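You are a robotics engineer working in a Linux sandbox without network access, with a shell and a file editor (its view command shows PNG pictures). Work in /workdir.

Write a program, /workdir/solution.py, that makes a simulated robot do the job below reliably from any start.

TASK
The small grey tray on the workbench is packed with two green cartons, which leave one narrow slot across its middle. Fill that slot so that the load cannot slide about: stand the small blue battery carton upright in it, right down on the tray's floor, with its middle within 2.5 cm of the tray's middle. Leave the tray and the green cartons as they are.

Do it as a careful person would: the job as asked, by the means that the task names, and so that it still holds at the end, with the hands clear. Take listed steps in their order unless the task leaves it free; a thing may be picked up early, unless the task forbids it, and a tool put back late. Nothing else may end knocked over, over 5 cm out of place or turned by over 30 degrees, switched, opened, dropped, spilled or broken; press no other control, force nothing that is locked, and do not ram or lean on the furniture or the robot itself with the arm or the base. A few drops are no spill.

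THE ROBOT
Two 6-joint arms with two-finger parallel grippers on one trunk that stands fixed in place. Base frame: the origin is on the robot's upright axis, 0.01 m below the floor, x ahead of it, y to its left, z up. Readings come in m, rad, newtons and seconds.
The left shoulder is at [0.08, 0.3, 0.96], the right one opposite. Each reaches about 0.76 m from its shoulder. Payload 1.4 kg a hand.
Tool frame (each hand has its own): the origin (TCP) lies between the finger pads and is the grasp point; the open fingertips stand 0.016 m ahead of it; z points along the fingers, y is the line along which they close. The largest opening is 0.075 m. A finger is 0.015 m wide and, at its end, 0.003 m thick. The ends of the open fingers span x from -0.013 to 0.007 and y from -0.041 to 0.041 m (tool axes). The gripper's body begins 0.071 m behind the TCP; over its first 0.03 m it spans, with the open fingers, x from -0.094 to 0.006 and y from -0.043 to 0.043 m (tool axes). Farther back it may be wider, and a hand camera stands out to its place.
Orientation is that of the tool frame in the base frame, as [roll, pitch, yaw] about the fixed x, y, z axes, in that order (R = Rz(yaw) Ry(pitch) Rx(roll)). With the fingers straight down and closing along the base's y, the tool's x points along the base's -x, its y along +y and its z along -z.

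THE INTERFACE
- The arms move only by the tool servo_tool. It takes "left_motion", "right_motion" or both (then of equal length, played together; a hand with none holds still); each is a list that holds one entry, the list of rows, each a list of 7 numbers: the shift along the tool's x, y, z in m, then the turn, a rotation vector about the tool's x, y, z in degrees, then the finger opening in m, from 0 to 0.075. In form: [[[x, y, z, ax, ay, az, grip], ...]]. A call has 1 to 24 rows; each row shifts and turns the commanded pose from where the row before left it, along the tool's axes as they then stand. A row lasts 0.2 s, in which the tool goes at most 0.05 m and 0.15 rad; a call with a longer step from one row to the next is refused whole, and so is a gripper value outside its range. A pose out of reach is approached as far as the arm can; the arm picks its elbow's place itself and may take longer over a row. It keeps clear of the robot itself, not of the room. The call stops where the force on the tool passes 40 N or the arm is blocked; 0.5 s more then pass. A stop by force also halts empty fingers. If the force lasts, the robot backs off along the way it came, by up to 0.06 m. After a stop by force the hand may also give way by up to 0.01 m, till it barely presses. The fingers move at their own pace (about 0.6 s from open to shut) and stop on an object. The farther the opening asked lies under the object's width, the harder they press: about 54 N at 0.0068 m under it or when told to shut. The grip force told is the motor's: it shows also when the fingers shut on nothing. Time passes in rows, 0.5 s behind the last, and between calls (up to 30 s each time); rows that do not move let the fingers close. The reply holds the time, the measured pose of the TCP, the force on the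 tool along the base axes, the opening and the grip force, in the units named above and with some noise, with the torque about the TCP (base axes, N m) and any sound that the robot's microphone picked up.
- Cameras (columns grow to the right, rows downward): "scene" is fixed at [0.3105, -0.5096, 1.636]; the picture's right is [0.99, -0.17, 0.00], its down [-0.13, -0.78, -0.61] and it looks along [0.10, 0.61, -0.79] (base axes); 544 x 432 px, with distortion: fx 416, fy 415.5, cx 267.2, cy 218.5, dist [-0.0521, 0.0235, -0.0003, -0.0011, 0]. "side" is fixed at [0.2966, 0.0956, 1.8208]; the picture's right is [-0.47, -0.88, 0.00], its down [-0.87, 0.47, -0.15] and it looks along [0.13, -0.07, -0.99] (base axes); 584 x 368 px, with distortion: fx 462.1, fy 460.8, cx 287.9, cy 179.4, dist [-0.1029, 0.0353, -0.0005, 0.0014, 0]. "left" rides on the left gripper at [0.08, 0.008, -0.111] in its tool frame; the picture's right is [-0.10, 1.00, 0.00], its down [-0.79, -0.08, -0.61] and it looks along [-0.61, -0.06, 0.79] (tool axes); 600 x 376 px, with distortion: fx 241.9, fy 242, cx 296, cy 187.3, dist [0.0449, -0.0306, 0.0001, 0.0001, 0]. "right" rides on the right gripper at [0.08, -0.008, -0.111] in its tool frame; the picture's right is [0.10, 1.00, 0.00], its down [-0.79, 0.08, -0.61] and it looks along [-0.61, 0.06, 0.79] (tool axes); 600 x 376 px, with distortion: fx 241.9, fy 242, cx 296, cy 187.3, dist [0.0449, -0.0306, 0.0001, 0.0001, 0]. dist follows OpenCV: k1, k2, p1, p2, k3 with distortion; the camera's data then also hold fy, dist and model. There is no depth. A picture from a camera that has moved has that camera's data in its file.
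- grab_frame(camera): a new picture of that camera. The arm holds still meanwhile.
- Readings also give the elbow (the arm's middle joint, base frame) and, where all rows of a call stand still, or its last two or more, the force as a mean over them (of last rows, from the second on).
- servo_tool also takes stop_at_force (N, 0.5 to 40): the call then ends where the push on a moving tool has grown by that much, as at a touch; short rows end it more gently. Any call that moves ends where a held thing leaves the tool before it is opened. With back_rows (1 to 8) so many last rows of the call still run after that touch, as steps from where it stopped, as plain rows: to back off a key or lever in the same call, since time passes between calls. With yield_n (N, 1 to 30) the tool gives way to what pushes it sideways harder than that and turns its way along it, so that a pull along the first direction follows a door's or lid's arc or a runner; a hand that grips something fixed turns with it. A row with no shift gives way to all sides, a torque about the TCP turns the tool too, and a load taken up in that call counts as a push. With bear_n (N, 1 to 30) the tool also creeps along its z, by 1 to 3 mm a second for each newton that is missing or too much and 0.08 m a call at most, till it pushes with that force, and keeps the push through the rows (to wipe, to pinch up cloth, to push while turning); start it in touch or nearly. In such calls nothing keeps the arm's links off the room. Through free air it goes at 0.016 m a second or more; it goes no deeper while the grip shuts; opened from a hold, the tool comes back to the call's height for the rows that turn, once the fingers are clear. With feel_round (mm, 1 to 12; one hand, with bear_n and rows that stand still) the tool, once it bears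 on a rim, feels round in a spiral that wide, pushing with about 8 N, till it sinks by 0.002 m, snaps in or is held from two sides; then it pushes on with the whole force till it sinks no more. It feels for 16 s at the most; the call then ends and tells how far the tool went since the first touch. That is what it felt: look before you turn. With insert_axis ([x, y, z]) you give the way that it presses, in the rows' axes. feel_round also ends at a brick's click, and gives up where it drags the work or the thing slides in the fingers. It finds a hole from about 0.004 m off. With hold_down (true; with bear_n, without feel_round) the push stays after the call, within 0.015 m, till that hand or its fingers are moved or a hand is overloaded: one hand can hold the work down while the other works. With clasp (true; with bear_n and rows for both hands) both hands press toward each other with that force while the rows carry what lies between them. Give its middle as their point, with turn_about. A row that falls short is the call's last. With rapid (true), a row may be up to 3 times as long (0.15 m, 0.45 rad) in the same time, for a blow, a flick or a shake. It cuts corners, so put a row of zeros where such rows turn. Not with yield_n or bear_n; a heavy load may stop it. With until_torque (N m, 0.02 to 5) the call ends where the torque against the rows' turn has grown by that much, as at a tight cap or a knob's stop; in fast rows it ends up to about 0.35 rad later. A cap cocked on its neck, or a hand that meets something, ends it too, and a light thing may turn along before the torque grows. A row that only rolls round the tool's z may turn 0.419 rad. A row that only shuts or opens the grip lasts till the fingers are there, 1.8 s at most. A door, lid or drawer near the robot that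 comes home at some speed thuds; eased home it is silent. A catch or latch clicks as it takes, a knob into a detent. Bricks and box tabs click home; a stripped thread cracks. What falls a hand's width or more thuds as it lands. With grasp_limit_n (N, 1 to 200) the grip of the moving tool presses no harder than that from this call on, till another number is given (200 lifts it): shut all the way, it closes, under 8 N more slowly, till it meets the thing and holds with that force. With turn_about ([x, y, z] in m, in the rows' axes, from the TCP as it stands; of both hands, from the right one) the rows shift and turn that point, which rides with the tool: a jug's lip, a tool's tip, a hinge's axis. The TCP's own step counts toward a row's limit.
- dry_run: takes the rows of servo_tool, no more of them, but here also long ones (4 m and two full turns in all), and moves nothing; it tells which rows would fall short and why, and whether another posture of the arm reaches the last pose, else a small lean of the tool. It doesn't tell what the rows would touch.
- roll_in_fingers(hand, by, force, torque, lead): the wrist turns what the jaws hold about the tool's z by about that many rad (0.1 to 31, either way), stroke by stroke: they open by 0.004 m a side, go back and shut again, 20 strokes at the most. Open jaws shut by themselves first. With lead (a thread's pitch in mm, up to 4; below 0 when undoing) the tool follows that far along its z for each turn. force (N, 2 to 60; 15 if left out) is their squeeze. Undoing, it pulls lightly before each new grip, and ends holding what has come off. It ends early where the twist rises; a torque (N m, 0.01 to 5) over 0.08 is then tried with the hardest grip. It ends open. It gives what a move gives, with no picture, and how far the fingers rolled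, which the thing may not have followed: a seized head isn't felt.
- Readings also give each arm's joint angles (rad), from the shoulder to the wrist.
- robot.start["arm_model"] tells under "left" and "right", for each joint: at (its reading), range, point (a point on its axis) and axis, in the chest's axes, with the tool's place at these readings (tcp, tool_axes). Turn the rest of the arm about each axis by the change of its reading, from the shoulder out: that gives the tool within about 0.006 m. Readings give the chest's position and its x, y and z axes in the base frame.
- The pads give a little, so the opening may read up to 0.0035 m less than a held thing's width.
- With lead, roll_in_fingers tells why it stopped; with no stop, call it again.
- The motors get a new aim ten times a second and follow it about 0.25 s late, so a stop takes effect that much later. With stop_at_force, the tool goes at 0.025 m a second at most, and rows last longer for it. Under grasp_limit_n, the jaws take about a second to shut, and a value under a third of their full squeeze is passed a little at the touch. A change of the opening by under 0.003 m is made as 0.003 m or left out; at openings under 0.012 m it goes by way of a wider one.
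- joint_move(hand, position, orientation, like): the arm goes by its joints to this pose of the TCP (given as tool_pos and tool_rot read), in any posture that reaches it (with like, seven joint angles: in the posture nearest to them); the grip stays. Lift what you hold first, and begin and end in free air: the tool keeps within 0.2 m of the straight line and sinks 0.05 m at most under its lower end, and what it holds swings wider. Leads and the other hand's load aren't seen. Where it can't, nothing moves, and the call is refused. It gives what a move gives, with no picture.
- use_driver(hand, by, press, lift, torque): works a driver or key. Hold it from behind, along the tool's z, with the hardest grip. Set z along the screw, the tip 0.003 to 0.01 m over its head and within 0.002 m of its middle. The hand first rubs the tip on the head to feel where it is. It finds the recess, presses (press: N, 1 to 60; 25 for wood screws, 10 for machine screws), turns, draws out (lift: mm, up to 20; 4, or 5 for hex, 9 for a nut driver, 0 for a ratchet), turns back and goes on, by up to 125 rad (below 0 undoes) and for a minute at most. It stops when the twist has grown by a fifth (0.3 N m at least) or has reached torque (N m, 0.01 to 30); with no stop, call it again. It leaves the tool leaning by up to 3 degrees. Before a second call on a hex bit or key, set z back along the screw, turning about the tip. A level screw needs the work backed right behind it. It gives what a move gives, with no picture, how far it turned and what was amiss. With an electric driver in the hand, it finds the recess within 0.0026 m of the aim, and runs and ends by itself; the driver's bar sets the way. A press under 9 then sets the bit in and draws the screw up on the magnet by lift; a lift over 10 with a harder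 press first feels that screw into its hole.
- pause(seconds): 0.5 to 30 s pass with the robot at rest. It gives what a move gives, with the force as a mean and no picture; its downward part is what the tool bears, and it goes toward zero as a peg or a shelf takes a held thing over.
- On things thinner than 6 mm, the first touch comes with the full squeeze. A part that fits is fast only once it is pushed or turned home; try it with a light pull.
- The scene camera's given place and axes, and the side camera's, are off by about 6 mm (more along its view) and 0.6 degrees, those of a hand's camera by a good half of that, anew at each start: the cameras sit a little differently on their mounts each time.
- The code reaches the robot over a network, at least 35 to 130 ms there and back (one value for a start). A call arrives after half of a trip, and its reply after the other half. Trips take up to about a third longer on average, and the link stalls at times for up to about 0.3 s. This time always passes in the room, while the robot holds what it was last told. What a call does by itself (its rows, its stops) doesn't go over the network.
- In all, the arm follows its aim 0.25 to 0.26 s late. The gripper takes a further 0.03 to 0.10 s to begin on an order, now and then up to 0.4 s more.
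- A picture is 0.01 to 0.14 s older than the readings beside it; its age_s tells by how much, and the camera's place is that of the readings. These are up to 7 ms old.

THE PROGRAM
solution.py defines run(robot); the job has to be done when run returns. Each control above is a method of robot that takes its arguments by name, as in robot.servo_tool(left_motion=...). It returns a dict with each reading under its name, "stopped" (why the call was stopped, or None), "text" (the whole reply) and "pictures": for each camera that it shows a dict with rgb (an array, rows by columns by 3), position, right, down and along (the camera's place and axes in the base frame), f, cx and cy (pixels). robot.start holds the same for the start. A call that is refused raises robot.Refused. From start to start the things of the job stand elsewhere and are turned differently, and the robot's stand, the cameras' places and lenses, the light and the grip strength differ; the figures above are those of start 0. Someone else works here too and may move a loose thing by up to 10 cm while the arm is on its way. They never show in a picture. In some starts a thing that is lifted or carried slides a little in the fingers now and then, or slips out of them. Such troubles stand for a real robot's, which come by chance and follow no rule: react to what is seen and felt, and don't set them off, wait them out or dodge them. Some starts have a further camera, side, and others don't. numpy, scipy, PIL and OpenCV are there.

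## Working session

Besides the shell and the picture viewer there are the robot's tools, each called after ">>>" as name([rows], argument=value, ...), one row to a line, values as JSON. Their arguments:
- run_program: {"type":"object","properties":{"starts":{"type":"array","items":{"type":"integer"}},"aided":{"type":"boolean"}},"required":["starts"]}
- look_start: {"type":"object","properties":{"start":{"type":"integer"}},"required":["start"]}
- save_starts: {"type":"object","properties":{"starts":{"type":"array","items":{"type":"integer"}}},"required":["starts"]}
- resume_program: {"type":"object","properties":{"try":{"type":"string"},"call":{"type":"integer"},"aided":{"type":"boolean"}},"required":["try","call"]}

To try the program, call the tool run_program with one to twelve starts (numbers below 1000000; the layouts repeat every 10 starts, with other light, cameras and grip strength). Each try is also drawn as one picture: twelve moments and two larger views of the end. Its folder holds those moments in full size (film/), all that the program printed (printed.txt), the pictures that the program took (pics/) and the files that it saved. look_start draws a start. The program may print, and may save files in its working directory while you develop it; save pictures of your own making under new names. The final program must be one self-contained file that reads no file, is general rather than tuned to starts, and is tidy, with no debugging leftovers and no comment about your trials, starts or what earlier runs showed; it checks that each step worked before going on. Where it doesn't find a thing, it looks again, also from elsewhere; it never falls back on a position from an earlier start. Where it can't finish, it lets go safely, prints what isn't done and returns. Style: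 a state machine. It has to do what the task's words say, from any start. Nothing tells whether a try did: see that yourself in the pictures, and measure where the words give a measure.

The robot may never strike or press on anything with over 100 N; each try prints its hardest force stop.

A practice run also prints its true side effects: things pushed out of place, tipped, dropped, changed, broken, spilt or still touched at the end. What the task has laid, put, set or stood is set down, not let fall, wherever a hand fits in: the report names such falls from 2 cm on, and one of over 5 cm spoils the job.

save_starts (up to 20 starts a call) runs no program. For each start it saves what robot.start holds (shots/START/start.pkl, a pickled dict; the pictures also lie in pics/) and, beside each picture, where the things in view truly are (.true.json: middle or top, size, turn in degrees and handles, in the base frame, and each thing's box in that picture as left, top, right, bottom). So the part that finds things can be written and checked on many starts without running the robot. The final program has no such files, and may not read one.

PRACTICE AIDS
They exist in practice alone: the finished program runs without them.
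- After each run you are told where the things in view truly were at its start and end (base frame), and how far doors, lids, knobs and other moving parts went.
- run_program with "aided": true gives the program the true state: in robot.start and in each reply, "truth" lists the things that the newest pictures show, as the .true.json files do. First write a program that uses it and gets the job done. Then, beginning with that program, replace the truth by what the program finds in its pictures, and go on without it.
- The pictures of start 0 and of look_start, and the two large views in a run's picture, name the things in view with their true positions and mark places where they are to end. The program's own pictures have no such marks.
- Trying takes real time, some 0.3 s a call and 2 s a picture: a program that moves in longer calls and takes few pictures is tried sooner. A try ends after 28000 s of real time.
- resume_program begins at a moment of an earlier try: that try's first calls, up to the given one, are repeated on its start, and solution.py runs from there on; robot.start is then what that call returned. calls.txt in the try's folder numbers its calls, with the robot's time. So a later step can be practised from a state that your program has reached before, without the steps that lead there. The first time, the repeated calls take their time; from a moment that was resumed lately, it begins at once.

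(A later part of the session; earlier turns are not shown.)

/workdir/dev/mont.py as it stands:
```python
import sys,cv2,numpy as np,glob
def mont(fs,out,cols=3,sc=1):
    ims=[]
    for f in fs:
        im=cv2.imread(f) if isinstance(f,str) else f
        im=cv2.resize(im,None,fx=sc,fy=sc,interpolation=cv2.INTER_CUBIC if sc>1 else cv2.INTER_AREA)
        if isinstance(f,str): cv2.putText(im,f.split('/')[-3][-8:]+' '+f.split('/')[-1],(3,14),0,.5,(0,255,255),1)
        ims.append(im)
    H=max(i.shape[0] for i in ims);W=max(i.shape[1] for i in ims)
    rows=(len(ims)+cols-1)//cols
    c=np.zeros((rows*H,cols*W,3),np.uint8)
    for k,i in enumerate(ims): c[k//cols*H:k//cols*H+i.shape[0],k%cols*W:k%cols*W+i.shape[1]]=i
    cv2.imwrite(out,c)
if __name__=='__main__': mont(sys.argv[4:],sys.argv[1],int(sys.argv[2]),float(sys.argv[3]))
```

View /tmp/a.png

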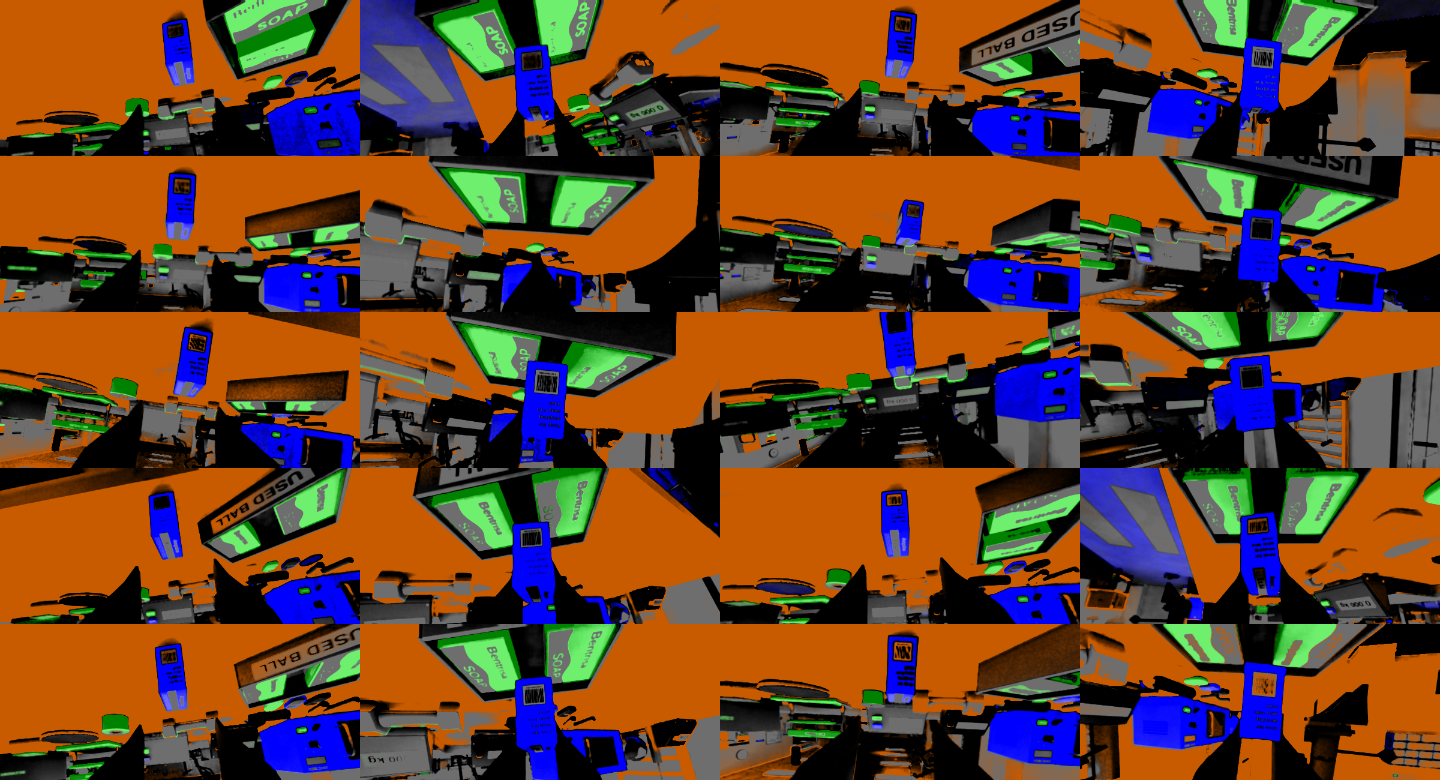

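```bash
cd /workdir && ls && ls dev dev/parts && cat dev/parts/1_head.py && cat dev/build.sh
```

```text
dev
mont.py
mont2.py
pics
runs
shots
show.py
solution.py
start0
dev:
build.sh
colstat.py
colstat2.py
draw.py
fing.py
fing2.py
kin.py
mont.py
parts
play.py
play2.py
reach2.py
sol.py
t_fixed.py
t_hand.py

dev/parts:
1_head.py
2_vision.py
"""Stand the blue battery carton in the slot between the two green cartons of the grey tray.

The fixed cameras find tray and carton roughly.  All close work is steered by the hand
camera, which measures carton and slot against the fingers, so that it does not matter that
the arm's readings are some millimetres and degrees off.  `Job` is the state machine.
"""
from collections import namedtuple
from itertools import combinations, product

import cv2
import numpy as np
from scipy.spatial.transform import Rotation

# Sizes in metres.  The tray's x runs along its slot, the carton's x along its length.
CARTON_SIZE = np.array([0.060, 0.030, 0.055])
TRAY_SIZE = np.array([0.110, 0.150, 0.040])
GREEN_SIZE = np.array([0.080, 0.055, 0.030])
WALL = 0.003
GREEN_TOP = WALL + GREEN_SIZE[2]

WIDE_OPEN = 0.075
SQUEEZE = 20.0
UP = np.array([0.0, 0.0, 1.0])
DEG = np.pi / 180


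# ---------------------------------------------------------------- geometry

def turn(vector):
    return Rotation.from_rotvec(vector).as_matrix()


def turn_vector(matrix):
    return Rotation.from_matrix(matrix).as_rotvec()


def pose_of(position=(0, 0, 0), axes=np.eye(3)):
    """A 4x4 pose, or a stack of them."""
    position, axes = np.asarray(position, float), np.asarray(axes, float)
    pose = np.zeros(np.broadcast_shapes(position.shape[:-1], axes.shape[:-2]) + (4, 4))
    pose[..., :3, :3], pose[..., :3, 3], pose[..., 3, 3] = axes, position, 1
    return pose


def standing(position, yaw):
    return pose_of(position, turn(np.multiply.outer(yaw, UP)))


def yaw_of(pose):
    return np.arctan2(pose[1, 0], pose[0, 0])


def inverse(pose):
    return np.linalg.inv(pose)


def apply(pose, points):
    return points @ np.swapaxes(pose[..., :3, :3], -1, -2) + pose[..., None, :3, 3]


def shifted(pose, shift):
    return pose_of(shift) @ pose


def nudged(pose, step):
    """The pose after a shift and a turn (six numbers) along its own axes."""
    return pose @ pose_of(step[..., :3], turn(step[..., 3:]))


def difference(pose, other):
    """The step that nudges `pose` into `other`."""
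    relative = inverse(pose) @ other
    return np.concatenate([relative[..., :3, 3], turn_vector(relative[..., :3, :3])], axis=-1)


def spread(shift, degrees):
    """Six tolerances: shifts in metres and turns in degrees, each one number or three."""
    return np.r_[np.ones(3) * shift, np.ones(3) * degrees * DEG]


def ramp(value, zero, one):
    return np.clip((value - zero) / (one - zero), 0, 1)


class Box:
    SIGNS = np.array(list(product((-1, 1), repeat=3)))
    EDGES = np.array([pair for pair in combinations(range(8), 2) if pair[0] ^ pair[1] in (1, 2, 4)])

    def __init__(self, size, middle=(0, 0, 0)):
        self.size, self.middle = np.array(size, float), np.array(middle, float)
        self.corners = self.middle + self.SIGNS * self.size / 2

    def grown(self, margin):
        return Box(self.size + 2 * np.asarray(margin), self.middle)

    def distance(self, points):
        return np.linalg.norm(np.maximum(np.abs(points - self.middle) - self.size / 2, 0), axis=-1)

    def edges(self, eye):
        """Each edge in sight from `eye`: its ends, and the normals of a seen and of its other face."""
        for i, j in self.EDGES:
            shared = (self.SIGNS[i] + self.SIGNS[j]) / 2
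            normals = np.diag(shared)[shared != 0]
            facing = normals @ (eye - self.corners[i]) > 0
            if facing.any():
                seen, other = normals[::-1] if facing[1] else normals
                yield self.corners[i], self.corners[j], seen, other, not facing.all()


cd /workdir/dev; cat parts/*.py > sol.py
```

```bash
cd /workdir && cat dev/parts/2_vision.py
```

```text
# ---------------------------------------------------------------- pictures

SEEN, BLUE, GREEN, WOOD, LIGHT = range(5)
BRIGHTER, BLUER, GREYER = range(3)

# A straight piece of a model's outline; `channel` rises across it in the direction `toward`.
Edge = namedtuple("Edge", "start end toward channel weight")
Sighting = namedtuple("Sighting", "model pose score")


class View:
    """An undistorted picture, its camera's pose, and what each pixel's colour speaks for."""

    def __init__(self, picture, pose=None):
        self.pose = self.stated_pose(picture) if pose is None else pose
        self.focal = np.array([picture["f"], picture.get("fy", picture["f"])])
        self.centre = np.array([picture["cx"], picture["cy"]])
        self.height, self.width = picture["rgb"].shape[:2]
        matrix = np.r_[np.c_[np.diag(self.focal), self.centre], [[0, 0, 1]]]
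        lens = np.array(picture.get("dist", np.zeros(5)), float)
        table = cv2.initUndistortRectifyMap(matrix, lens, None, matrix, (self.width, self.height), cv2.CV_32F)
        rgb = cv2.remap(np.float32(picture["rgb"]), *table, cv2.INTER_LINEAR, borderMode=cv2.BORDER_REPLICATE)
        self.seen = np.ones((self.height, self.width), np.uint8)

        red, green, blue = cv2.split(cv2.GaussianBlur(rgb, (0, 0), 0.6))
        redness, blueness = np.log((red + 10) / (green + 10)), np.log((blue + 10) / (green + 10))
        is_blue = ramp(blueness, 0.04, 0.18) * ramp(redness + 0.5 * blueness, -0.08, 0.04)
        is_green = ramp(-redness, 0.06, 0.15) * ramp(-blueness, 0.05, 0.15) * ramp(blueness - redness, -0.7, -0.5)
        warmth = (redness - blueness) * ramp(redness, -0.12, -0.05) * ramp(redness, 0.6, 0.45)
        columns, rows = np.meshgrid(np.arange(self.width), np.arange(self.height))
        rays = np.dstack([(np.dstack([columns, rows]) - self.centre) / self.focal, np.ones_like(rows)])
        bench_like = np.minimum(warmth, 0.15) * (rays @ self.pose[2, :3] < -0.2)
        bench = bench_like >= bench_like.max()
        bench_level = np.percentile(green[bench], 75) + 1
        bench_warmth = np.percentile(warmth[bench & (green + 1 >= 0.7 * bench_level)], 50)
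        is_wood = ramp(warmth / max(bench_warmth, 0.2), 0.45, 0.68) * ramp(green / bench_level, 0.3, 0.5)
        is_light = (1 - is_wood) * ramp(green / bench_level, 0.45, 0.8)
        self.classes = np.dstack([np.ones_like(red), is_blue, is_green, is_wood, is_light])
        self.channels = np.float32(np.dstack([green, 1.5 * blue - 0.5 * red - green, blue - red]) / bench_level)
        self.running_sums = None

    @staticmethod
    def stated_pose(picture):
        axes = np.column_stack([picture["right"], picture["down"], picture["along"]])
        return pose_of(picture["position"], turn(turn_vector(axes)))

    def pixels(self, pose, points):
        local = apply(inverse(self.pose) @ pose, points)
        return local[..., :2] / np.maximum(local[..., 2:], 0.01) * self.focal + self.centre

    def eye(self, pose):
        """The camera's place in the frame `pose`."""
        return (inverse(pose) @ self.pose)[:3, 3]

    def sample(self, image, pixels):
        """Interpolated values at a rows-by-columns table of pixels; zero outside the picture."""
        return cv2.remap(np.float32(image), np.float32(pixels), None, cv2.INTER_LINEAR)

    def hide(self, pose, points):
        """Leave out what lies behind the convex hull of these points."""
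        hull = cv2.convexHull(np.int32(np.round(self.pixels(pose, points))))
        cv2.fillConvexPoly(self.seen, hull, 0)
        self.running_sums = None

    def cover(self, poses, box):
        """For each pose, the sums of the colour classes over the box's silhouette, and its area."""
        if self.running_sums is None:
            sums = np.cumsum(self.classes * self.seen[..., None], axis=1)
            self.running_sums = np.pad(sums, ((0, 0), (1, 0), (0, 0)))
        corners = np.float32(self.pixels(poses, box.corners))
        heights = np.clip(corners[..., 1], 0, self.height - 1)
        top, depth = heights.min(1), np.ptp(heights, axis=1)
        lines = int(np.clip(np.median(depth) / 3, 12, 40))
        rows = top[:, None] + depth[:, None] * np.float32(np.arange(lines) + 0.5) / lines
        a, b = corners[:, None, Box.EDGES[:, 0]], corners[:, None, Box.EDGES[:, 1]]
        share = (rows[..., None] - a[..., 1]) / (b[..., 1] - a[..., 1] + 1e-9)
        columns = np.where((share >= 0) & (share <= 1), a[..., 0] + share * (b[..., 0] - a[..., 0]), np.nan)
        ends = np.nan_to_num([np.fmin.reduce(columns, axis=2), np.fmax.reduce(columns, axis=2)])
        part, whole = np.modf(np.clip(ends + 0.5, 0, self.width - 0.01))
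        row, column = np.round(rows).astype(int), whole.astype(int)
        before, after = self.running_sums[row, column], self.running_sums[row, column + 1]
        left, right = before + part[..., None] * (after - before)
        return (right - left).mean(1) * depth[:, None], (ends[1] - ends[0]).mean(1) * np.ptp(corners[..., 1], axis=1)


def shares(sums):
    return np.clip(sums / (np.maximum(sums[:, [SEEN]], 0) + 3), 0, 1)


class Carton:
    """The battery carton as it rests on one of its faces; the origin is its middle."""
    colour, full_score = BLUE, 1.1

    def __init__(self, size):
        self.box = Box(size)
        self.rest = size[2] / 2

    def score(self, view, poses):
        body, area = view.cover(poses, self.box)
        ring = view.cover(poses, self.box.grown(0.007))[0] - body
        inside, outside = shares(body), shares(ring)
        blue_ends_here = ramp(inside[:, BLUE], 0, 0.6) * 0.4 + 0.6 * inside[:, BLUE] - 1.5 * outside[:, BLUE]
        in_sight = ramp(body[:, SEEN] / (area + 1), 0.1, 0.45)
        return (blue_ends_here + 0.5 * (outside - inside)[:, [WOOD, GREEN]].sum(1)) * in_sight

    def edges(self, eye):
        for start, end, seen, other, is_outline in self.box.edges(eye):
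            if is_outline:
                yield Edge(start, end, -seen - other, BLUER, 1.0)
            elif seen[2] > 0:
                yield Edge(start, end, seen - other, BRIGHTER, 0.5)


class Tray:
    """The tray with its green cartons; the origin is the middle of its underside."""
    colour, full_score, rest = GREEN, 1.6, 0.0
    box = Box(TRAY_SIZE, UP * TRAY_SIZE[2] / 2)
    tops = [Box(GREEN_SIZE * [1, 1, 0], [0, side * ((TRAY_SIZE[1] - GREEN_SIZE[1]) / 2 - WALL), GREEN_TOP])
            for side in (-1, 1)]

    def score(self, view, poses):
        whole, area = view.cover(poses, self.box)
        ring = shares(view.cover(poses, self.box.grown(0.01))[0] - whole)
        one, two = (view.cover(poses, top)[0] for top in self.tops)
        both_green = np.minimum(shares(one)[:, GREEN], shares(two)[:, GREEN])
        tops_stand_out = shares(one + two)[:, LIGHT] - shares(whole - one - two)[:, LIGHT]
        on_wood = ring[:, WOOD] - shares(whole)[:, WOOD] - ring[:, GREEN]
        in_sight = ramp(whole[:, SEEN] / (area + 1), 0.05, 0.3)
        return (0.5 * ramp(both_green, 0, 0.45) + tops_stand_out + 0.5 * on_wood) * ramp(both_green, 0, 0.15) * in_sight

    def edges(self, eye):
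        for start, end, seen, other, is_outline in self.box.edges(eye):
            if is_outline:
                yield Edge(start, end, -seen - other, GREYER, 0.5)
        if eye[2] < TRAY_SIZE[2] + 0.01:
            return
        opening = np.outer([-1, 1], TRAY_SIZE / 2 - WALL) * [1, 1, 0] + UP * TRAY_SIZE[2]
        low, high = eye + (opening - eye) * (eye[2] - GREEN_TOP) / (eye[2] - TRAY_SIZE[2])
        for top in self.tops:
            for axis, side in product((0, 1), (-1, 1)):
                outward, along = side * np.eye(3)[axis], np.eye(3)[1 - axis]
                middle = top.middle + outward * top.size / 2
                if low[axis] - 0.0005 < middle[axis] < high[axis] + 0.0005:
                    start, end = (np.clip(middle + way * along * top.size / 2, low, high) for way in (-1, 1))
                    yield Edge(start, end, -outward, BRIGHTER, 1.0)


class OpenFingers:
    """The outline of the wide open fingers in the tool frame, as the hand camera sees it."""
    INNER = np.array([[-0.004, 0, 0.016], [-0.013, 0, 0.009], [-0.029, 0, -0.011], [-0.038, 0, -0.027]])
    OUTER = np.array([[0.006, 0.003, 0.015], [0.006, 0.0085, -0.014], [0.006, 0.017, -0.035], [0.006, 0.0235, -0.051]])

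    def finger(self, side, opening):
        return [(line + [0, opening / 2, 0]) * [1, side, 1] for line in (self.INNER, self.OUTER)]

    def edges(self, eye):
        for side in (-1, 1):
            for line, away in zip(self.finger(side, WIDE_OPEN), (-side, side)):
                for start, end in zip(line, line[1:]):
                    yield Edge(start, end, np.array([0, away, 0]), BRIGHTER, 1.0)


UPRIGHT, FLAT, ON_END = (Carton(CARTON_SIZE[order]) for order in ([0, 1, 2], [0, 2, 1], [2, 1, 0]))
TRAY = Tray()
FINGERS = OpenFingers()


def edge_points(view, model, pose):
    """Points along the model's edges, each with its edge's direction, `toward`, channel and weight."""
    table = [np.zeros((0, 11))]
    for edge in model.edges(view.eye(pose)):
        ends = view.pixels(pose, np.array([edge.start, edge.end]))
        count = int(min(np.linalg.norm(ends[1] - ends[0]) / 3, 40))
        way = edge.end - edge.start
        points = edge.start + np.outer(np.arange(1, count + 1) / (count + 1), way)
        rest = np.r_[way / (np.linalg.norm(way) + 1e-9), edge.toward, edge.channel, edge.weight]
        table.append(np.c_[points, np.tile(rest, (count, 1))])
    table = np.vstack(table)
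    return table[:, :3], table[:, 3:6], table[:, 6:9], table[:, 9].astype(int), table[:, 10]


def fit_edges(view, model, pose, expected, slack, reaches=(6, 4, 3, 2)):
    """Draw the model's edges onto the picture's; gives the pose and the share of edges that match."""
    matching = 0.0
    for reach in reaches:
        points, ways, towards, channels, weights = edge_points(view, model, pose)
        if len(points) < 10:
            return pose, 0.0
        pixels = view.pixels(pose, points)
        along = view.pixels(pose, points + 1e-4 * ways) - pixels
        along /= np.linalg.norm(along, axis=1, keepdims=True) + 1e-12
        across = along[:, ::-1] * [1, -1]
        across *= np.sign((across * (view.pixels(pose, points + 1e-4 * towards) - pixels)).sum(1, keepdims=True))

        offsets = np.arange(-reach - 1, reach + 1.1, 0.5)
        probes = pixels[:, None] + offsets[:, None] * across[:, None]
        each = np.arange(len(points))
        profile = np.mean([view.sample(view.channels, probes + k * along[:, None])[each, :, channels] for k in (-1, 0, 1)], axis=0)
        slope = np.gradient(profile, 0.5, axis=1)
        peak = 1 + np.argmax((slope * np.exp(-0.5 * (offsets / reach) ** 2))[:, 1:-1], axis=1)
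        before, at, after = (slope[each, peak + k] for k in (-1, 0, 1))
        found = offsets[peak] + 0.5 * np.clip((after - before) / (2 * np.maximum(2 * at - before - after, 1e-6)), -1, 1)
        targets = pixels + found[:, None] * across
        in_sight = view.sample(view.seen, probes).min(1) > 0.99
        strength = ramp(at, 0.01, 0.05) * in_sight

        for _ in range(4):
            trials = nudged(pose, np.r_[np.zeros((1, 6)), np.eye(6) * 1e-5])
            misses = ((view.pixels(trials, points) - targets) * across).sum(2)
            strays = difference(expected, trials) / slack
            trust = np.sqrt(weights * strength) / (1 + (misses[0] / (0.6 * reach)) ** 2)
            errors = np.c_[misses * trust, strays]
            pose = nudged(pose, np.linalg.lstsq((errors[1:] - errors[0]).T / 1e-5, -errors[0], rcond=None)[0])
        matching = np.sum((np.abs(misses[0]) < 1.2) & (strength > 0.1)) / max(in_sight.sum(), 20)
    return pose, matching


def climb(view, model, seed, slack):
    """The pose within about `slack` of the seed that fits the picture's colours best."""
    random = np.random.default_rng(0)
    steps = np.zeros((1, 6))
    for scale in np.geomspace(1, 0.08, 9):
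        steps = np.r_[steps, random.choice(steps, 120) + random.normal(size=(120, 6)) * scale]
        scores = model.score(view, nudged(seed, steps * slack)) - 0.006 * (steps ** 2).sum(1)
        steps = steps[np.argsort(-scores)[:8]]
    return nudged(seed, steps.mean(0) * slack)


def settle(view, model, pose, expected, slack):
    """Fit the edges from `pose` on and rate the result by colours and edges, from 0 to about 1."""
    pose, matching = fit_edges(view, model, pose, expected, slack)
    colours = model.score(view, pose[None])[0] / model.full_score
    oddness = np.sum((difference(expected, pose) / slack) ** 2)
    return Sighting(model, pose, np.sqrt(max(colours, 0)) * matching - 0.004 * oddness)


def best_of(sightings):
    return max(sightings, key=lambda sighting: sighting.score)


def follow(view, model, expected, slack):
    """Find a thing again near where it is expected."""
    return best_of(settle(view, model, pose, expected, slack) for pose in (expected, climb(view, model, expected, slack)))


def scan(view, model, low, high, slack):
    """Search for a thing whose foot stands anywhere between two corners, turned any way."""
    axes = [np.arange(a, b + 1e-6, step) for a, b, step in zip(low, high, (0.012, 0.012, 0.03))]
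    places = np.array(list(product(*axes))) + UP * model.rest
    sums, area = view.cover(pose_of(places), model.box)
    around = view.cover(pose_of(places), model.box.grown(0.025))[0] - sums
    promise = (sums[:, model.colour] - shares(around)[:, model.colour] * sums[:, SEEN]) / (area + 3)
    places = places[np.argsort(-promise)[:max(150, len(places) // 25)]]
    seeds = standing(places[:, None], np.arange(0, 180, 15) * DEG).reshape(-1, 4, 4)
    seeds = seeds[np.argsort(-model.score(view, seeds))]
    sightings = []
    while len(seeds) and len(sightings) < 5:
        seed = seeds[0]
        sightings.append(settle(view, model, climb(view, model, seed, slack), seed, 1.5 * slack))
        apart = np.linalg.norm(seeds[:, :3, 3] - seed[:3, 3], axis=1) > 0.035
        seeds = seeds[apart | (np.abs(seeds[:, :3, 0] @ seed[:3, 0]) < np.cos(25 * DEG))]
    return best_of(sightings)
```

```bash
cd /workdir && cat solution.py && cat dev/kin.py
```

```text
import numpy as np, cv2, pickle
from scipy.spatial.transform import Rotation as Rot
np.set_printoptions(precision=4,suppress=True,linewidth=200)
def rodr(v): return cv2.Rodrigues(np.asarray(v,float))[0]
def logr(R): return cv2.Rodrigues(R)[0].ravel()
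DOWN=np.diag([-1.,1,-1])
def toolR(yaw,tilt): return rodr([0,0,np.radians(yaw)])@rodr([0,-np.radians(tilt),0])@DOWN
class Arm:
    def __init__(s,start,hand):
        m=start['arm_model'][hand]
        s.idx=[i for i,a in enumerate(m['axis']) if np.linalg.norm(a)>.5]
        c=np.array(start['chest position'])
        s.q0=np.array(m['at'])[s.idx]; s.lim=np.array(m['range'])[s.idx]
        s.pt=np.array(m['point'])[s.idx]+c; s.ax=np.array(m['axis'])[s.idx]; s.ax/=np.linalg.norm(s.ax,axis=1)[:,None]
        s.tcp=np.array(m['tcp'])+c; s.R0=np.array(m['tool_axes']).T
        s.R0=Rot.from_matrix(s.R0).as_matrix()
    def fk(s,q):
        R=np.eye(3);t=np.zeros(3);P=[];A=[]
        for p,a,d in zip(s.pt,s.ax,q-s.q0):
            P.append(R@p+t);A.append(R@a)
            r=rodr(a*d); t=t+R@(p-r@p); R=R@r
        return R@s.tcp+t,R@s.R0,np.array(P),np.array(A)
    def ik(s,p,R,q=None):
        import cv2
        q=(s.q0 if q is None else q).copy()
        for i in range(60):
            pp,RR,P,A=s.fk(q)
            e=np.r_[p-pp,.2*cv2.Rodrigues(R@RR.T)[0].ravel()]
            if np.linalg.norm(e)<2e-4: return q
            J=np.vstack([np.cross(A,pp-P).T,.2*A.T])
            dq=np.linalg.solve(J.T@J+1e-4*np.eye(6),J.T@e)
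            dq*=min(1,.4/np.abs(dq).max())
            q=np.clip(q+dq,s.lim[:,0],s.lim[:,1])
        return None

def run(robot):
    log=[];T={}
    def upd(r):
        T.update({t['name']:t for t in r['truth'] if 'centre' in t})
    upd(robot.start)
    t=T['used ball tray']
    h,tilt={29:('left',36),-22:('right',47),133:('right',47),-85:('right',54),124:('right',52),-49:('left',58),-50:('left',35),-152:('left',36),-60:('left',42),165:('right',58)}[int(t['yaw'])]
    arm=Arm(robot.start,h)
    last=[robot.start]
    def pose(): 
        r=last[0]; return np.array(r[h+'_tool_pos']),Rot.from_euler('xyz',r[h+'_tool_rot']).as_matrix()
    def call(tag,rows,**k):
        r=robot.servo_tool(**{h+'_motion':[rows]},**k); last[0]=r; r['rows']=rows; log.append((tag,r))
        return r
    def rowsto(p0,R0,p,R,g,step):
        w=logr(R0.T@R); d=p-p0
        n=min(24,int(max(1,np.ceil(np.linalg.norm(d)/step),np.ceil(np.linalg.norm(w)/.12))))
        return [[*map(float,(R0@rodr(w*i/n)).T@d/n),*map(float,np.degrees(w/n)),g] for i in range(n)]
    def move(tag,p,R,g,step=.03,n=2,**k):
        for i in range(n): r=call(tag,rowsto(*pose(),p,R,g,step),**k)
        return r
    def pic(tag,c):
        r=robot.grab_frame(camera=c); log.append((tag,r)); upd(r)
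        return r
    def G():
        b=T['battery carton']
        return np.array([*b['centre'][:2],z0+.05]),toolR(b['yaw'],tilt)
    def S():
        t=T['used ball tray']
        return np.array([*t['centre'][:2],z0+.053]),toolR((t['yaw']+180)%180-90,tilt)
    log.append(('start',robot.start))
    z0=t['foot_top_z'][0]
    p,R=pose()
    move('up',p+[-.02,0,.12],R,.075,n=1)
    g,R=G();move('view',g-toolR(0,90)[:,2]*.12+[0,0,.08],R,.075); pic('view',h)
    g,R=G();move('pre',g-R[:,2]*.05+[0,0,.02],R,.075); pic('pre',h)
    g,R=G();move('pre2',g+[0,0,.04],R,.075); pic('pre2',h)
    g,R=G();move('g',g,R,.075,step=.01); pic('g',h)
    r=call('close',[[0,0,0,0,0,0,0]],grasp_limit_n=20); pic('closed',h)
    move('lift',g+[0,0,.08],R,0,step=.01); pic('lift',h)
    s,R2=S();move('hover',s+[0,0,.08],R2,0,step=.02); pic('hover',h)
    if t['yaw'] in(29,-22,165):
        q=np.array(last[0][h+'_joint angles'])[arm.idx]
        sg=np.array([1,-1,-1,-1,1,1])
        for d in [1]*8+[-1]*14+[1]*14:
            q2=q+d*sg*.004
            call('play%d'%d,rowsto(*arm.fk(q)[:2],*arm.fk(q2)[:2],0,.03)); q=q2
    s,R2=S();move('hover2',s+[0,0,.055],R2,0,step=.01); pic('hover2',h)
    s,R2=S();move('hover3',s+[0,0,.042],R2,0,step=.01); pic('hover3',h)
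    move('in',s+[0,0,.02],R2,0,step=.004,n=1,stop_at_force=10); pic('in',h)
    move('in2',s+[0,0,.0],R2,0,step=.004,n=1,stop_at_force=10); pic('in2',h)
    call('open',[[0,0,0,0,0,0,.05]]); pic('open',h)
    move('back',s-R2[:,2]*.04+[0,0,.03],R2,.05,step=.02); pic('back',h)
    pickle.dump((h,log),open('log.pkl','wb'))
import numpy as np, pickle, json, glob
from scipy.spatial.transform import Rotation as Rot
def rodr(v):
    import cv2
    return cv2.Rodrigues(np.asarray(v,float))[0]
def Rz(a): return rodr([0,0,a])
def Ry(a): return rodr([0,a,0])
DOWN=np.diag([-1.,1,-1])
class Arm:
    def __init__(s,start,hand):
        m=start['arm_model'][hand]
        s.idx=[i for i,a in enumerate(m['axis']) if np.linalg.norm(a)>.5]
        c=np.array(start['chest position'])
        s.q0=np.array(m['at'])[s.idx]; s.lim=np.array(m['range'])[s.idx]
        s.pt=np.array(m['point'])[s.idx]+c; s.ax=np.array(m['axis'])[s.idx]; s.ax/=np.linalg.norm(s.ax,axis=1)[:,None]
        s.tcp=np.array(m['tcp'])+c; s.R0=np.array(m['tool_axes']).T
        s.R0=Rot.from_matrix(s.R0).as_matrix()
    def fk(s,q):
        R=np.eye(3);t=np.zeros(3);P=[];A=[]
        for p,a,d in zip(s.pt,s.ax,q-s.q0):
            P.append(R@p+t);A.append(R@a)
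            r=rodr(a*d); t=t+R@(p-r@p); R=R@r
        return R@s.tcp+t,R@s.R0,np.array(P),np.array(A)
    def ik(s,p,R,q=None):
        import cv2
        q=(s.q0 if q is None else q).copy()
        for i in range(60):
            pp,RR,P,A=s.fk(q)
            e=np.r_[p-pp,.2*cv2.Rodrigues(R@RR.T)[0].ravel()]
            if np.linalg.norm(e)<2e-4: return q
            J=np.vstack([np.cross(A,pp-P).T,.2*A.T])
            dq=np.linalg.solve(J.T@J+1e-4*np.eye(6),J.T@e)
            dq*=min(1,.4/np.abs(dq).max())
            q=np.clip(q+dq,s.lim[:,0],s.lim[:,1])
        return None
def truth(s):
    T={}
    for f in glob.glob(f'/workdir/shots/{s}/pics/*.true.json'):
        for t in json.load(open(f))['things']:
            if 'centre' in t: T[t['name']]=t
    return T
if __name__=='__main__':
    for s in range(10):
        d=pickle.load(open(f'/workdir/shots/{s}/start.pkl','rb'));T=truth(s)
        b=T['battery carton'];t=T['used ball tray']
        print('==',s)
        for h in('left','right'):
            a=Arm(d,h)
            if s==0: print(a.R0, Rot.from_euler('xyz',d[h+'_tool_rot']).as_matrix())
            def line(c,yaw,zs):
                o=''
                for tilt in range(-40,55,5):
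                    R=Rz(np.radians(yaw))@Ry(-np.radians(tilt))@DOWN
                    m=9
                    for z in zs:
                        q=a.ik(np.array([c[0],c[1],b['foot_top_z'][0]+z]),R)
                        if q is None: m=-1;break
                        P=a.fk(q)[2]
                        m=min(m,np.minimum(q-a.lim[:,0],a.lim[:,1]-q).min()*10,(0.5163-np.linalg.norm(P[3]-P[1]))*200)
                    o+=' .' if m<0 else ' %d'%m
                    if tilt in(-5,0): o+='|'
                return o
            print(h[0],'pick ',line(b['centre'],b['yaw'],[.05,.11]))
            for k in(90,-90): print(h[0],'place',line(t['centre'],t['yaw']+k,[.05,.11]),(t['yaw']+k+180)%360-180)
```

```bash
cd /workdir && cat dev/reach2.py; cat dev/t_hand.py; cat dev/t_fixed.py; cat dev/draw.py; ls runs | tail -20; ls runs/006_start10; python3 -c "
import pickle
d=pickle.load(open('shots/0/start.pkl','rb'))
print(d.keys()); print(d['arm_model'])
"
```

```text
from kin import *
for s in range(10):
    d=pickle.load(open(f'/workdir/shots/{s}/start.pkl','rb'));T=truth(s)
    b=T['battery carton'];t=T['used ball tray']
    print('==',s,'    ',' '.join('%2d'%t for t in range(20,80,5)))
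    for h in('left','right'):
        a=Arm(d,h)
        def line(c,yaw,zs):
            o=''
            for tilt in range(20,80,5):
                R=Rz(np.radians(yaw))@Ry(-np.radians(tilt))@DOWN
                m=9
                for z in zs:
                    q=a.ik(np.array([c[0],c[1],b['foot_top_z'][0]+z]),R)
                    if q is None: m=-1;break
                    P=a.fk(q)[2]
                    m=min(m,np.minimum(q-a.lim[:,0],a.lim[:,1]-q).min()*10,(0.5163-np.linalg.norm(P[3]-P[1]))*200)
                o+='  .' if m<0 else '  %d'%m
            return o
        for nm,o,ks in(('pickA ',b,(0,180)),('placeA',t,(90,-90)),('pickB ',b,(90,-90)),('placeB',t,(0,180))):
            for k in ks:
                y=(o['yaw']+k+180)%360-180
                if abs(y)>125: continue
                l=line(o['centre'],y,[.05,.11])
                if l.strip(' .'): print(h[0],nm,l,y)
from draw import *
import pickle,time
from mont import mont
np.set_printoptions(precision=1,suppress=True,linewidth=250)
ims=[];fi=[]
f=lambda a:' '.join('%5.1f'%x for x in a)
for s in range(10,20):
    h,log=pickle.load(open(f'../runs/006_start{s}/log.pkl','rb'));mount=None;T={}
    for tag,r in log:
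        T.update({t['name']:t for t in r.get('truth',[]) if 'centre' in t})
        if 'time' in r: d=r;continue
        p=r['pictures'][h];tool=pose_of(d[h+'_tool_pos'],Rotation.from_euler('xyz',d[h+'_tool_rot']).as_matrix())
        if tag in('view','pre','pre2','g'):
            v=View(p);fp,m=fit_edges(v,FINGERS,tool,tool,spread(.004,.3),(20,12,6,3,2))
            if 0: print(s,tag,'fingers',f(difference(tool,fp)/spread(.001,1)),'%.2f'%m)
            if mount is None: mount=inverse(fp)@v.pose;fi.append(draw(p,v,[(FINGERS,fp,(0,255,255))],str(s),1,(100,130,520,310)))
        v=View(p,tool@mount)
        t=T['used ball tray'];b=T['battery carton']
        tt=standing(np.array(t['centre'])-[0,0,.02],(t['yaw']+90)*DEG);bb=standing(b['centre'],b['yaw']*DEG)
        if tag in('view','pre','pre2','g'): M,P=UPRIGHT,bb
        elif tag in('hover','hover2','hover3','in','back'):
            M,P=TRAY,tt
            if s!=12: v.seen[40:200,250:335]=0
        else: continue
        c=P[:3,3]-UP*M.rest
        a=scan(v,M,c-[.11,.11,0],c+[.11,.11,0],spread(.01,[3,3,8]))
        _,q,m=follow(v,M,P,spread(.012,3))
        def err(q):
            if (q[:3,0]@P[:3,0])<0: q=q@standing([0,0,0],np.pi)
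            true_tool=P@inverse(q)@tool
            return np.r_[(true_tool[:3,3]-tool[:3,3])*1e3,turn_vector(true_tool[:3,:3]@tool[:3,:3].T)/DEG]
        if s in(19,) or m<.75 or a.score<.75 or np.abs(err(a.pose)-err(q)).max()>3: print(s,'%-6s'%tag,'%.2f %.2f'%(a.score,m),f(err(a.pose)),'|',f(err(q)))
        if tag in('pre','hover2'): ims.append(cv2.resize(classes(v)[:260],None,fx=.6,fy=.6))
mont(ims,'/tmp/a.png',4);mont(fi,'/tmp/b.png',4)
from sol import *
from kin import truth
import pickle,time,sys
from multiprocessing import Pool
def one(s):
    d=pickle.load(open(f'../shots/{s}/start.pkl','rb'));T=truth(s);o=[]
    for c in('scene','side'):
        t0=time.time();v=View(d['pictures'][c])
        z0=T['used ball tray']['foot_top_z'][0]
        a=scan(v,TRAY,[.3,-.5,.80],[.85,.5,.92],spread([.01,.01,.015],[.3,.3,8]))
        p,m=fit_edges(v,TRAY,a.pose,standing(a.pose[:3,3],yaw_of(a.pose)),spread(.03,[.6,.6,10]),(3,2,2))
        b=scan(v,UPRIGHT,[.3,-.5,p[2,3]],[.85,.5,p[2,3]],spread([.008,.008,.002],[.3,.3,10]))
        q,m2=fit_edges(v,UPRIGHT,b.pose,b.pose,spread([.01,.01,.001],[.6,.6,10]),(2,2))
        e=lambda P,n,dz,dy:np.r_[(P[:3,3]+[0,0,dz]-T[n]['centre'])*1e3,(yaw_of(P)/DEG-T[n]['yaw']+dy+90)%180-90]
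        o.append(np.r_[s,c=='side',a.score,m,e(a.pose,'used ball tray',.02,90),e(p,'used ball tray',.02,90),b.score,m2,e(b.pose,'battery carton',0,0),e(q,'battery carton',0,0)[3],time.time()-t0])
    return o
if __name__=='__main__':
    O=np.array(sum(Pool(2).map(one,range(60)),[]));np.set_printoptions(precision=2,suppress=True,linewidth=250)
    bad=(np.abs(O[:,8:11]).max(1)>35)|(np.abs(O[:,14:17]).max(1)>35)|(O[:,2]<1)|(O[:,12]<.6)
    for r in O[bad]: print(' '.join('%.2f'%x if i in(2,3,12,13) else '%d'%x for i,x in enumerate(r)))
    for k in(0,1):
        G=O[~bad&(O[:,1]==k)][:,2:];print(G.mean(0));print(G.std(0))
from sol import *
def undist(p):
    K=np.array([[p['f'],0,p['cx']],[0,p['fy'],p['cy']],[0,0,1]])
    return cv2.undistort(p['rgb'],K,np.array(p['dist']))
def draw(p,v,items,txt='',S=2,crop=None):
    im=cv2.resize(undist(p)[:,:,::-1],None,fx=S,fy=S,interpolation=cv2.INTER_CUBIC)
    for model,pose,col in items:
        for e in model.edges(v.eye(pose)):
            a,b=np.int32(np.clip(((v.pixels(pose,np.array([e.start,e.end]))+.5)*S-.5)*16,-1e6,1e6))
            cv2.line(im,tuple(a),tuple(b),col,1,cv2.LINE_AA,4)
    if crop: im=im[int(crop[1]*S):int(crop[3]*S),int(crop[0]*S):int(crop[2]*S)].copy()
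    for k,t in enumerate(txt.split('\n')[::-1]):
        cv2.putText(im,t,(3,im.shape[0]-6-16*k),0,.5,(0,0,0),3);cv2.putText(im,t,(3,im.shape[0]-6-16*k),0,.5,(0,255,255),1)
    return im

def classes(v):
    c=v.classes;im=c[...,[WOOD]]*[0,90,200]+c[...,[BLUE]]*[255,0,0]+c[...,[GREEN]]*[0,130,0]+c[...,[LIGHT]]*[110,110,110]
    return np.uint8(np.clip(im,0,255))
002_start0
002_start1
002_start9
003_start0
003_start1
003_start9
006_start10
006_start11
006_start12
006_start13
006_start14
006_start15
006_start16
006_start17
006_start18
006_start19
calls.txt
film
film.png
log.pkl
pics
printed.txt
solution.py
dict_keys(['stopped', 'text', 'time', 'left_tool_pos', 'left_tool_rot', 'left_force', 'left_moment', 'left_width', 'left_grip_force', 'left_joint angles', 'left_elbow', 'right_tool_pos', 'right_tool_rot', 'right_force', 'right_moment', 'right_width', 'right_grip_force', 'right_joint angles', 'right_elbow', 'chest position', 'chest axes', 'pictures', 'arm_model'])
{'left': {'at': [0.00489, 0.46443, 0.0, 1.61426, 1.07914, 1.58005, -0.00314], 'range': [[-2.58309, 3.01942], [-1.53589, 2.05949], [0.0, 0.0], [0.03491, 3.05433], [-1.53589, 1.53589], [0.03491, 3.10669], [-2.05949, 2.05949]], 'point': [[0.06, 0.3, -0.0409], [0.08, 0.2999, 0.0], [0.08, 0.2999, 0.0], [0.1982, 0.2993, 0.236], [0.4415, 0.2981, 0.1693], [0.4798, 0.298, 0.0947], [0.4397, 0.2985, 0.06]], 'axis': [[0.0, 0.0, -1.0], [0.0049, 1.0, 0.0], [0.0, 0.0, 0.0], [0.0049, 1.0, 0.0], [0.0049, 1.0, 0.0], [0.9999, -0.0049, -0.0162], [0.0162, -0.0093, 0.9998]], 'slides': [False, False, False, False, False, False, False], 'tcp': [0.3936, 0.3001, -0.0702], 'tool_axes': [[-0.9998, 0.0079, 0.0163], [0.0081, 0.9999, 0.0092], [-0.0162, 0.0093, -0.9998]]}, 'right': {'at': [-0.00489, 0.4667, 0.0, 1.63066, 1.04283, 1.56399, -0.00384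], 'range': [[-2.58309, 3.01942], [-1.53589, 2.05949], [0.0, 0.0], [0.03491, 3.05433], [-1.53589, 1.53589], [0.03491, 3.10669], [-2.05949, 2.05949]], 'point': [[0.06, -0.3, -0.0409], [0.08, -0.3001, 0.0], [0.08, -0.3001, 0.0], [0.1988, -0.3007, 0.2358], [0.4407, -0.3019, 0.1645], [0.4803, -0.3021, 0.0906], [0.4409, -0.3017, 0.0552]], 'axis': [[0.0, 0.0, 1.0], [0.005, 1.0, 0.0], [0.0, 0.0, 0.0], [0.005, 1.0, 0.0], [0.005, 1.0, 0.0], [-1.0, 0.005, -0.0015], [0.0015, 0.0067, -1.0]], 'slides': [False, False, False, False, False, False, False], 'tcp': [0.3971, -0.3007, -0.0758], 'tool_axes': [[-1.0, 0.0011, -0.0015], [0.0011, 1.0, 0.0067], [0.0015, 0.0067, -1.0]]}}
```

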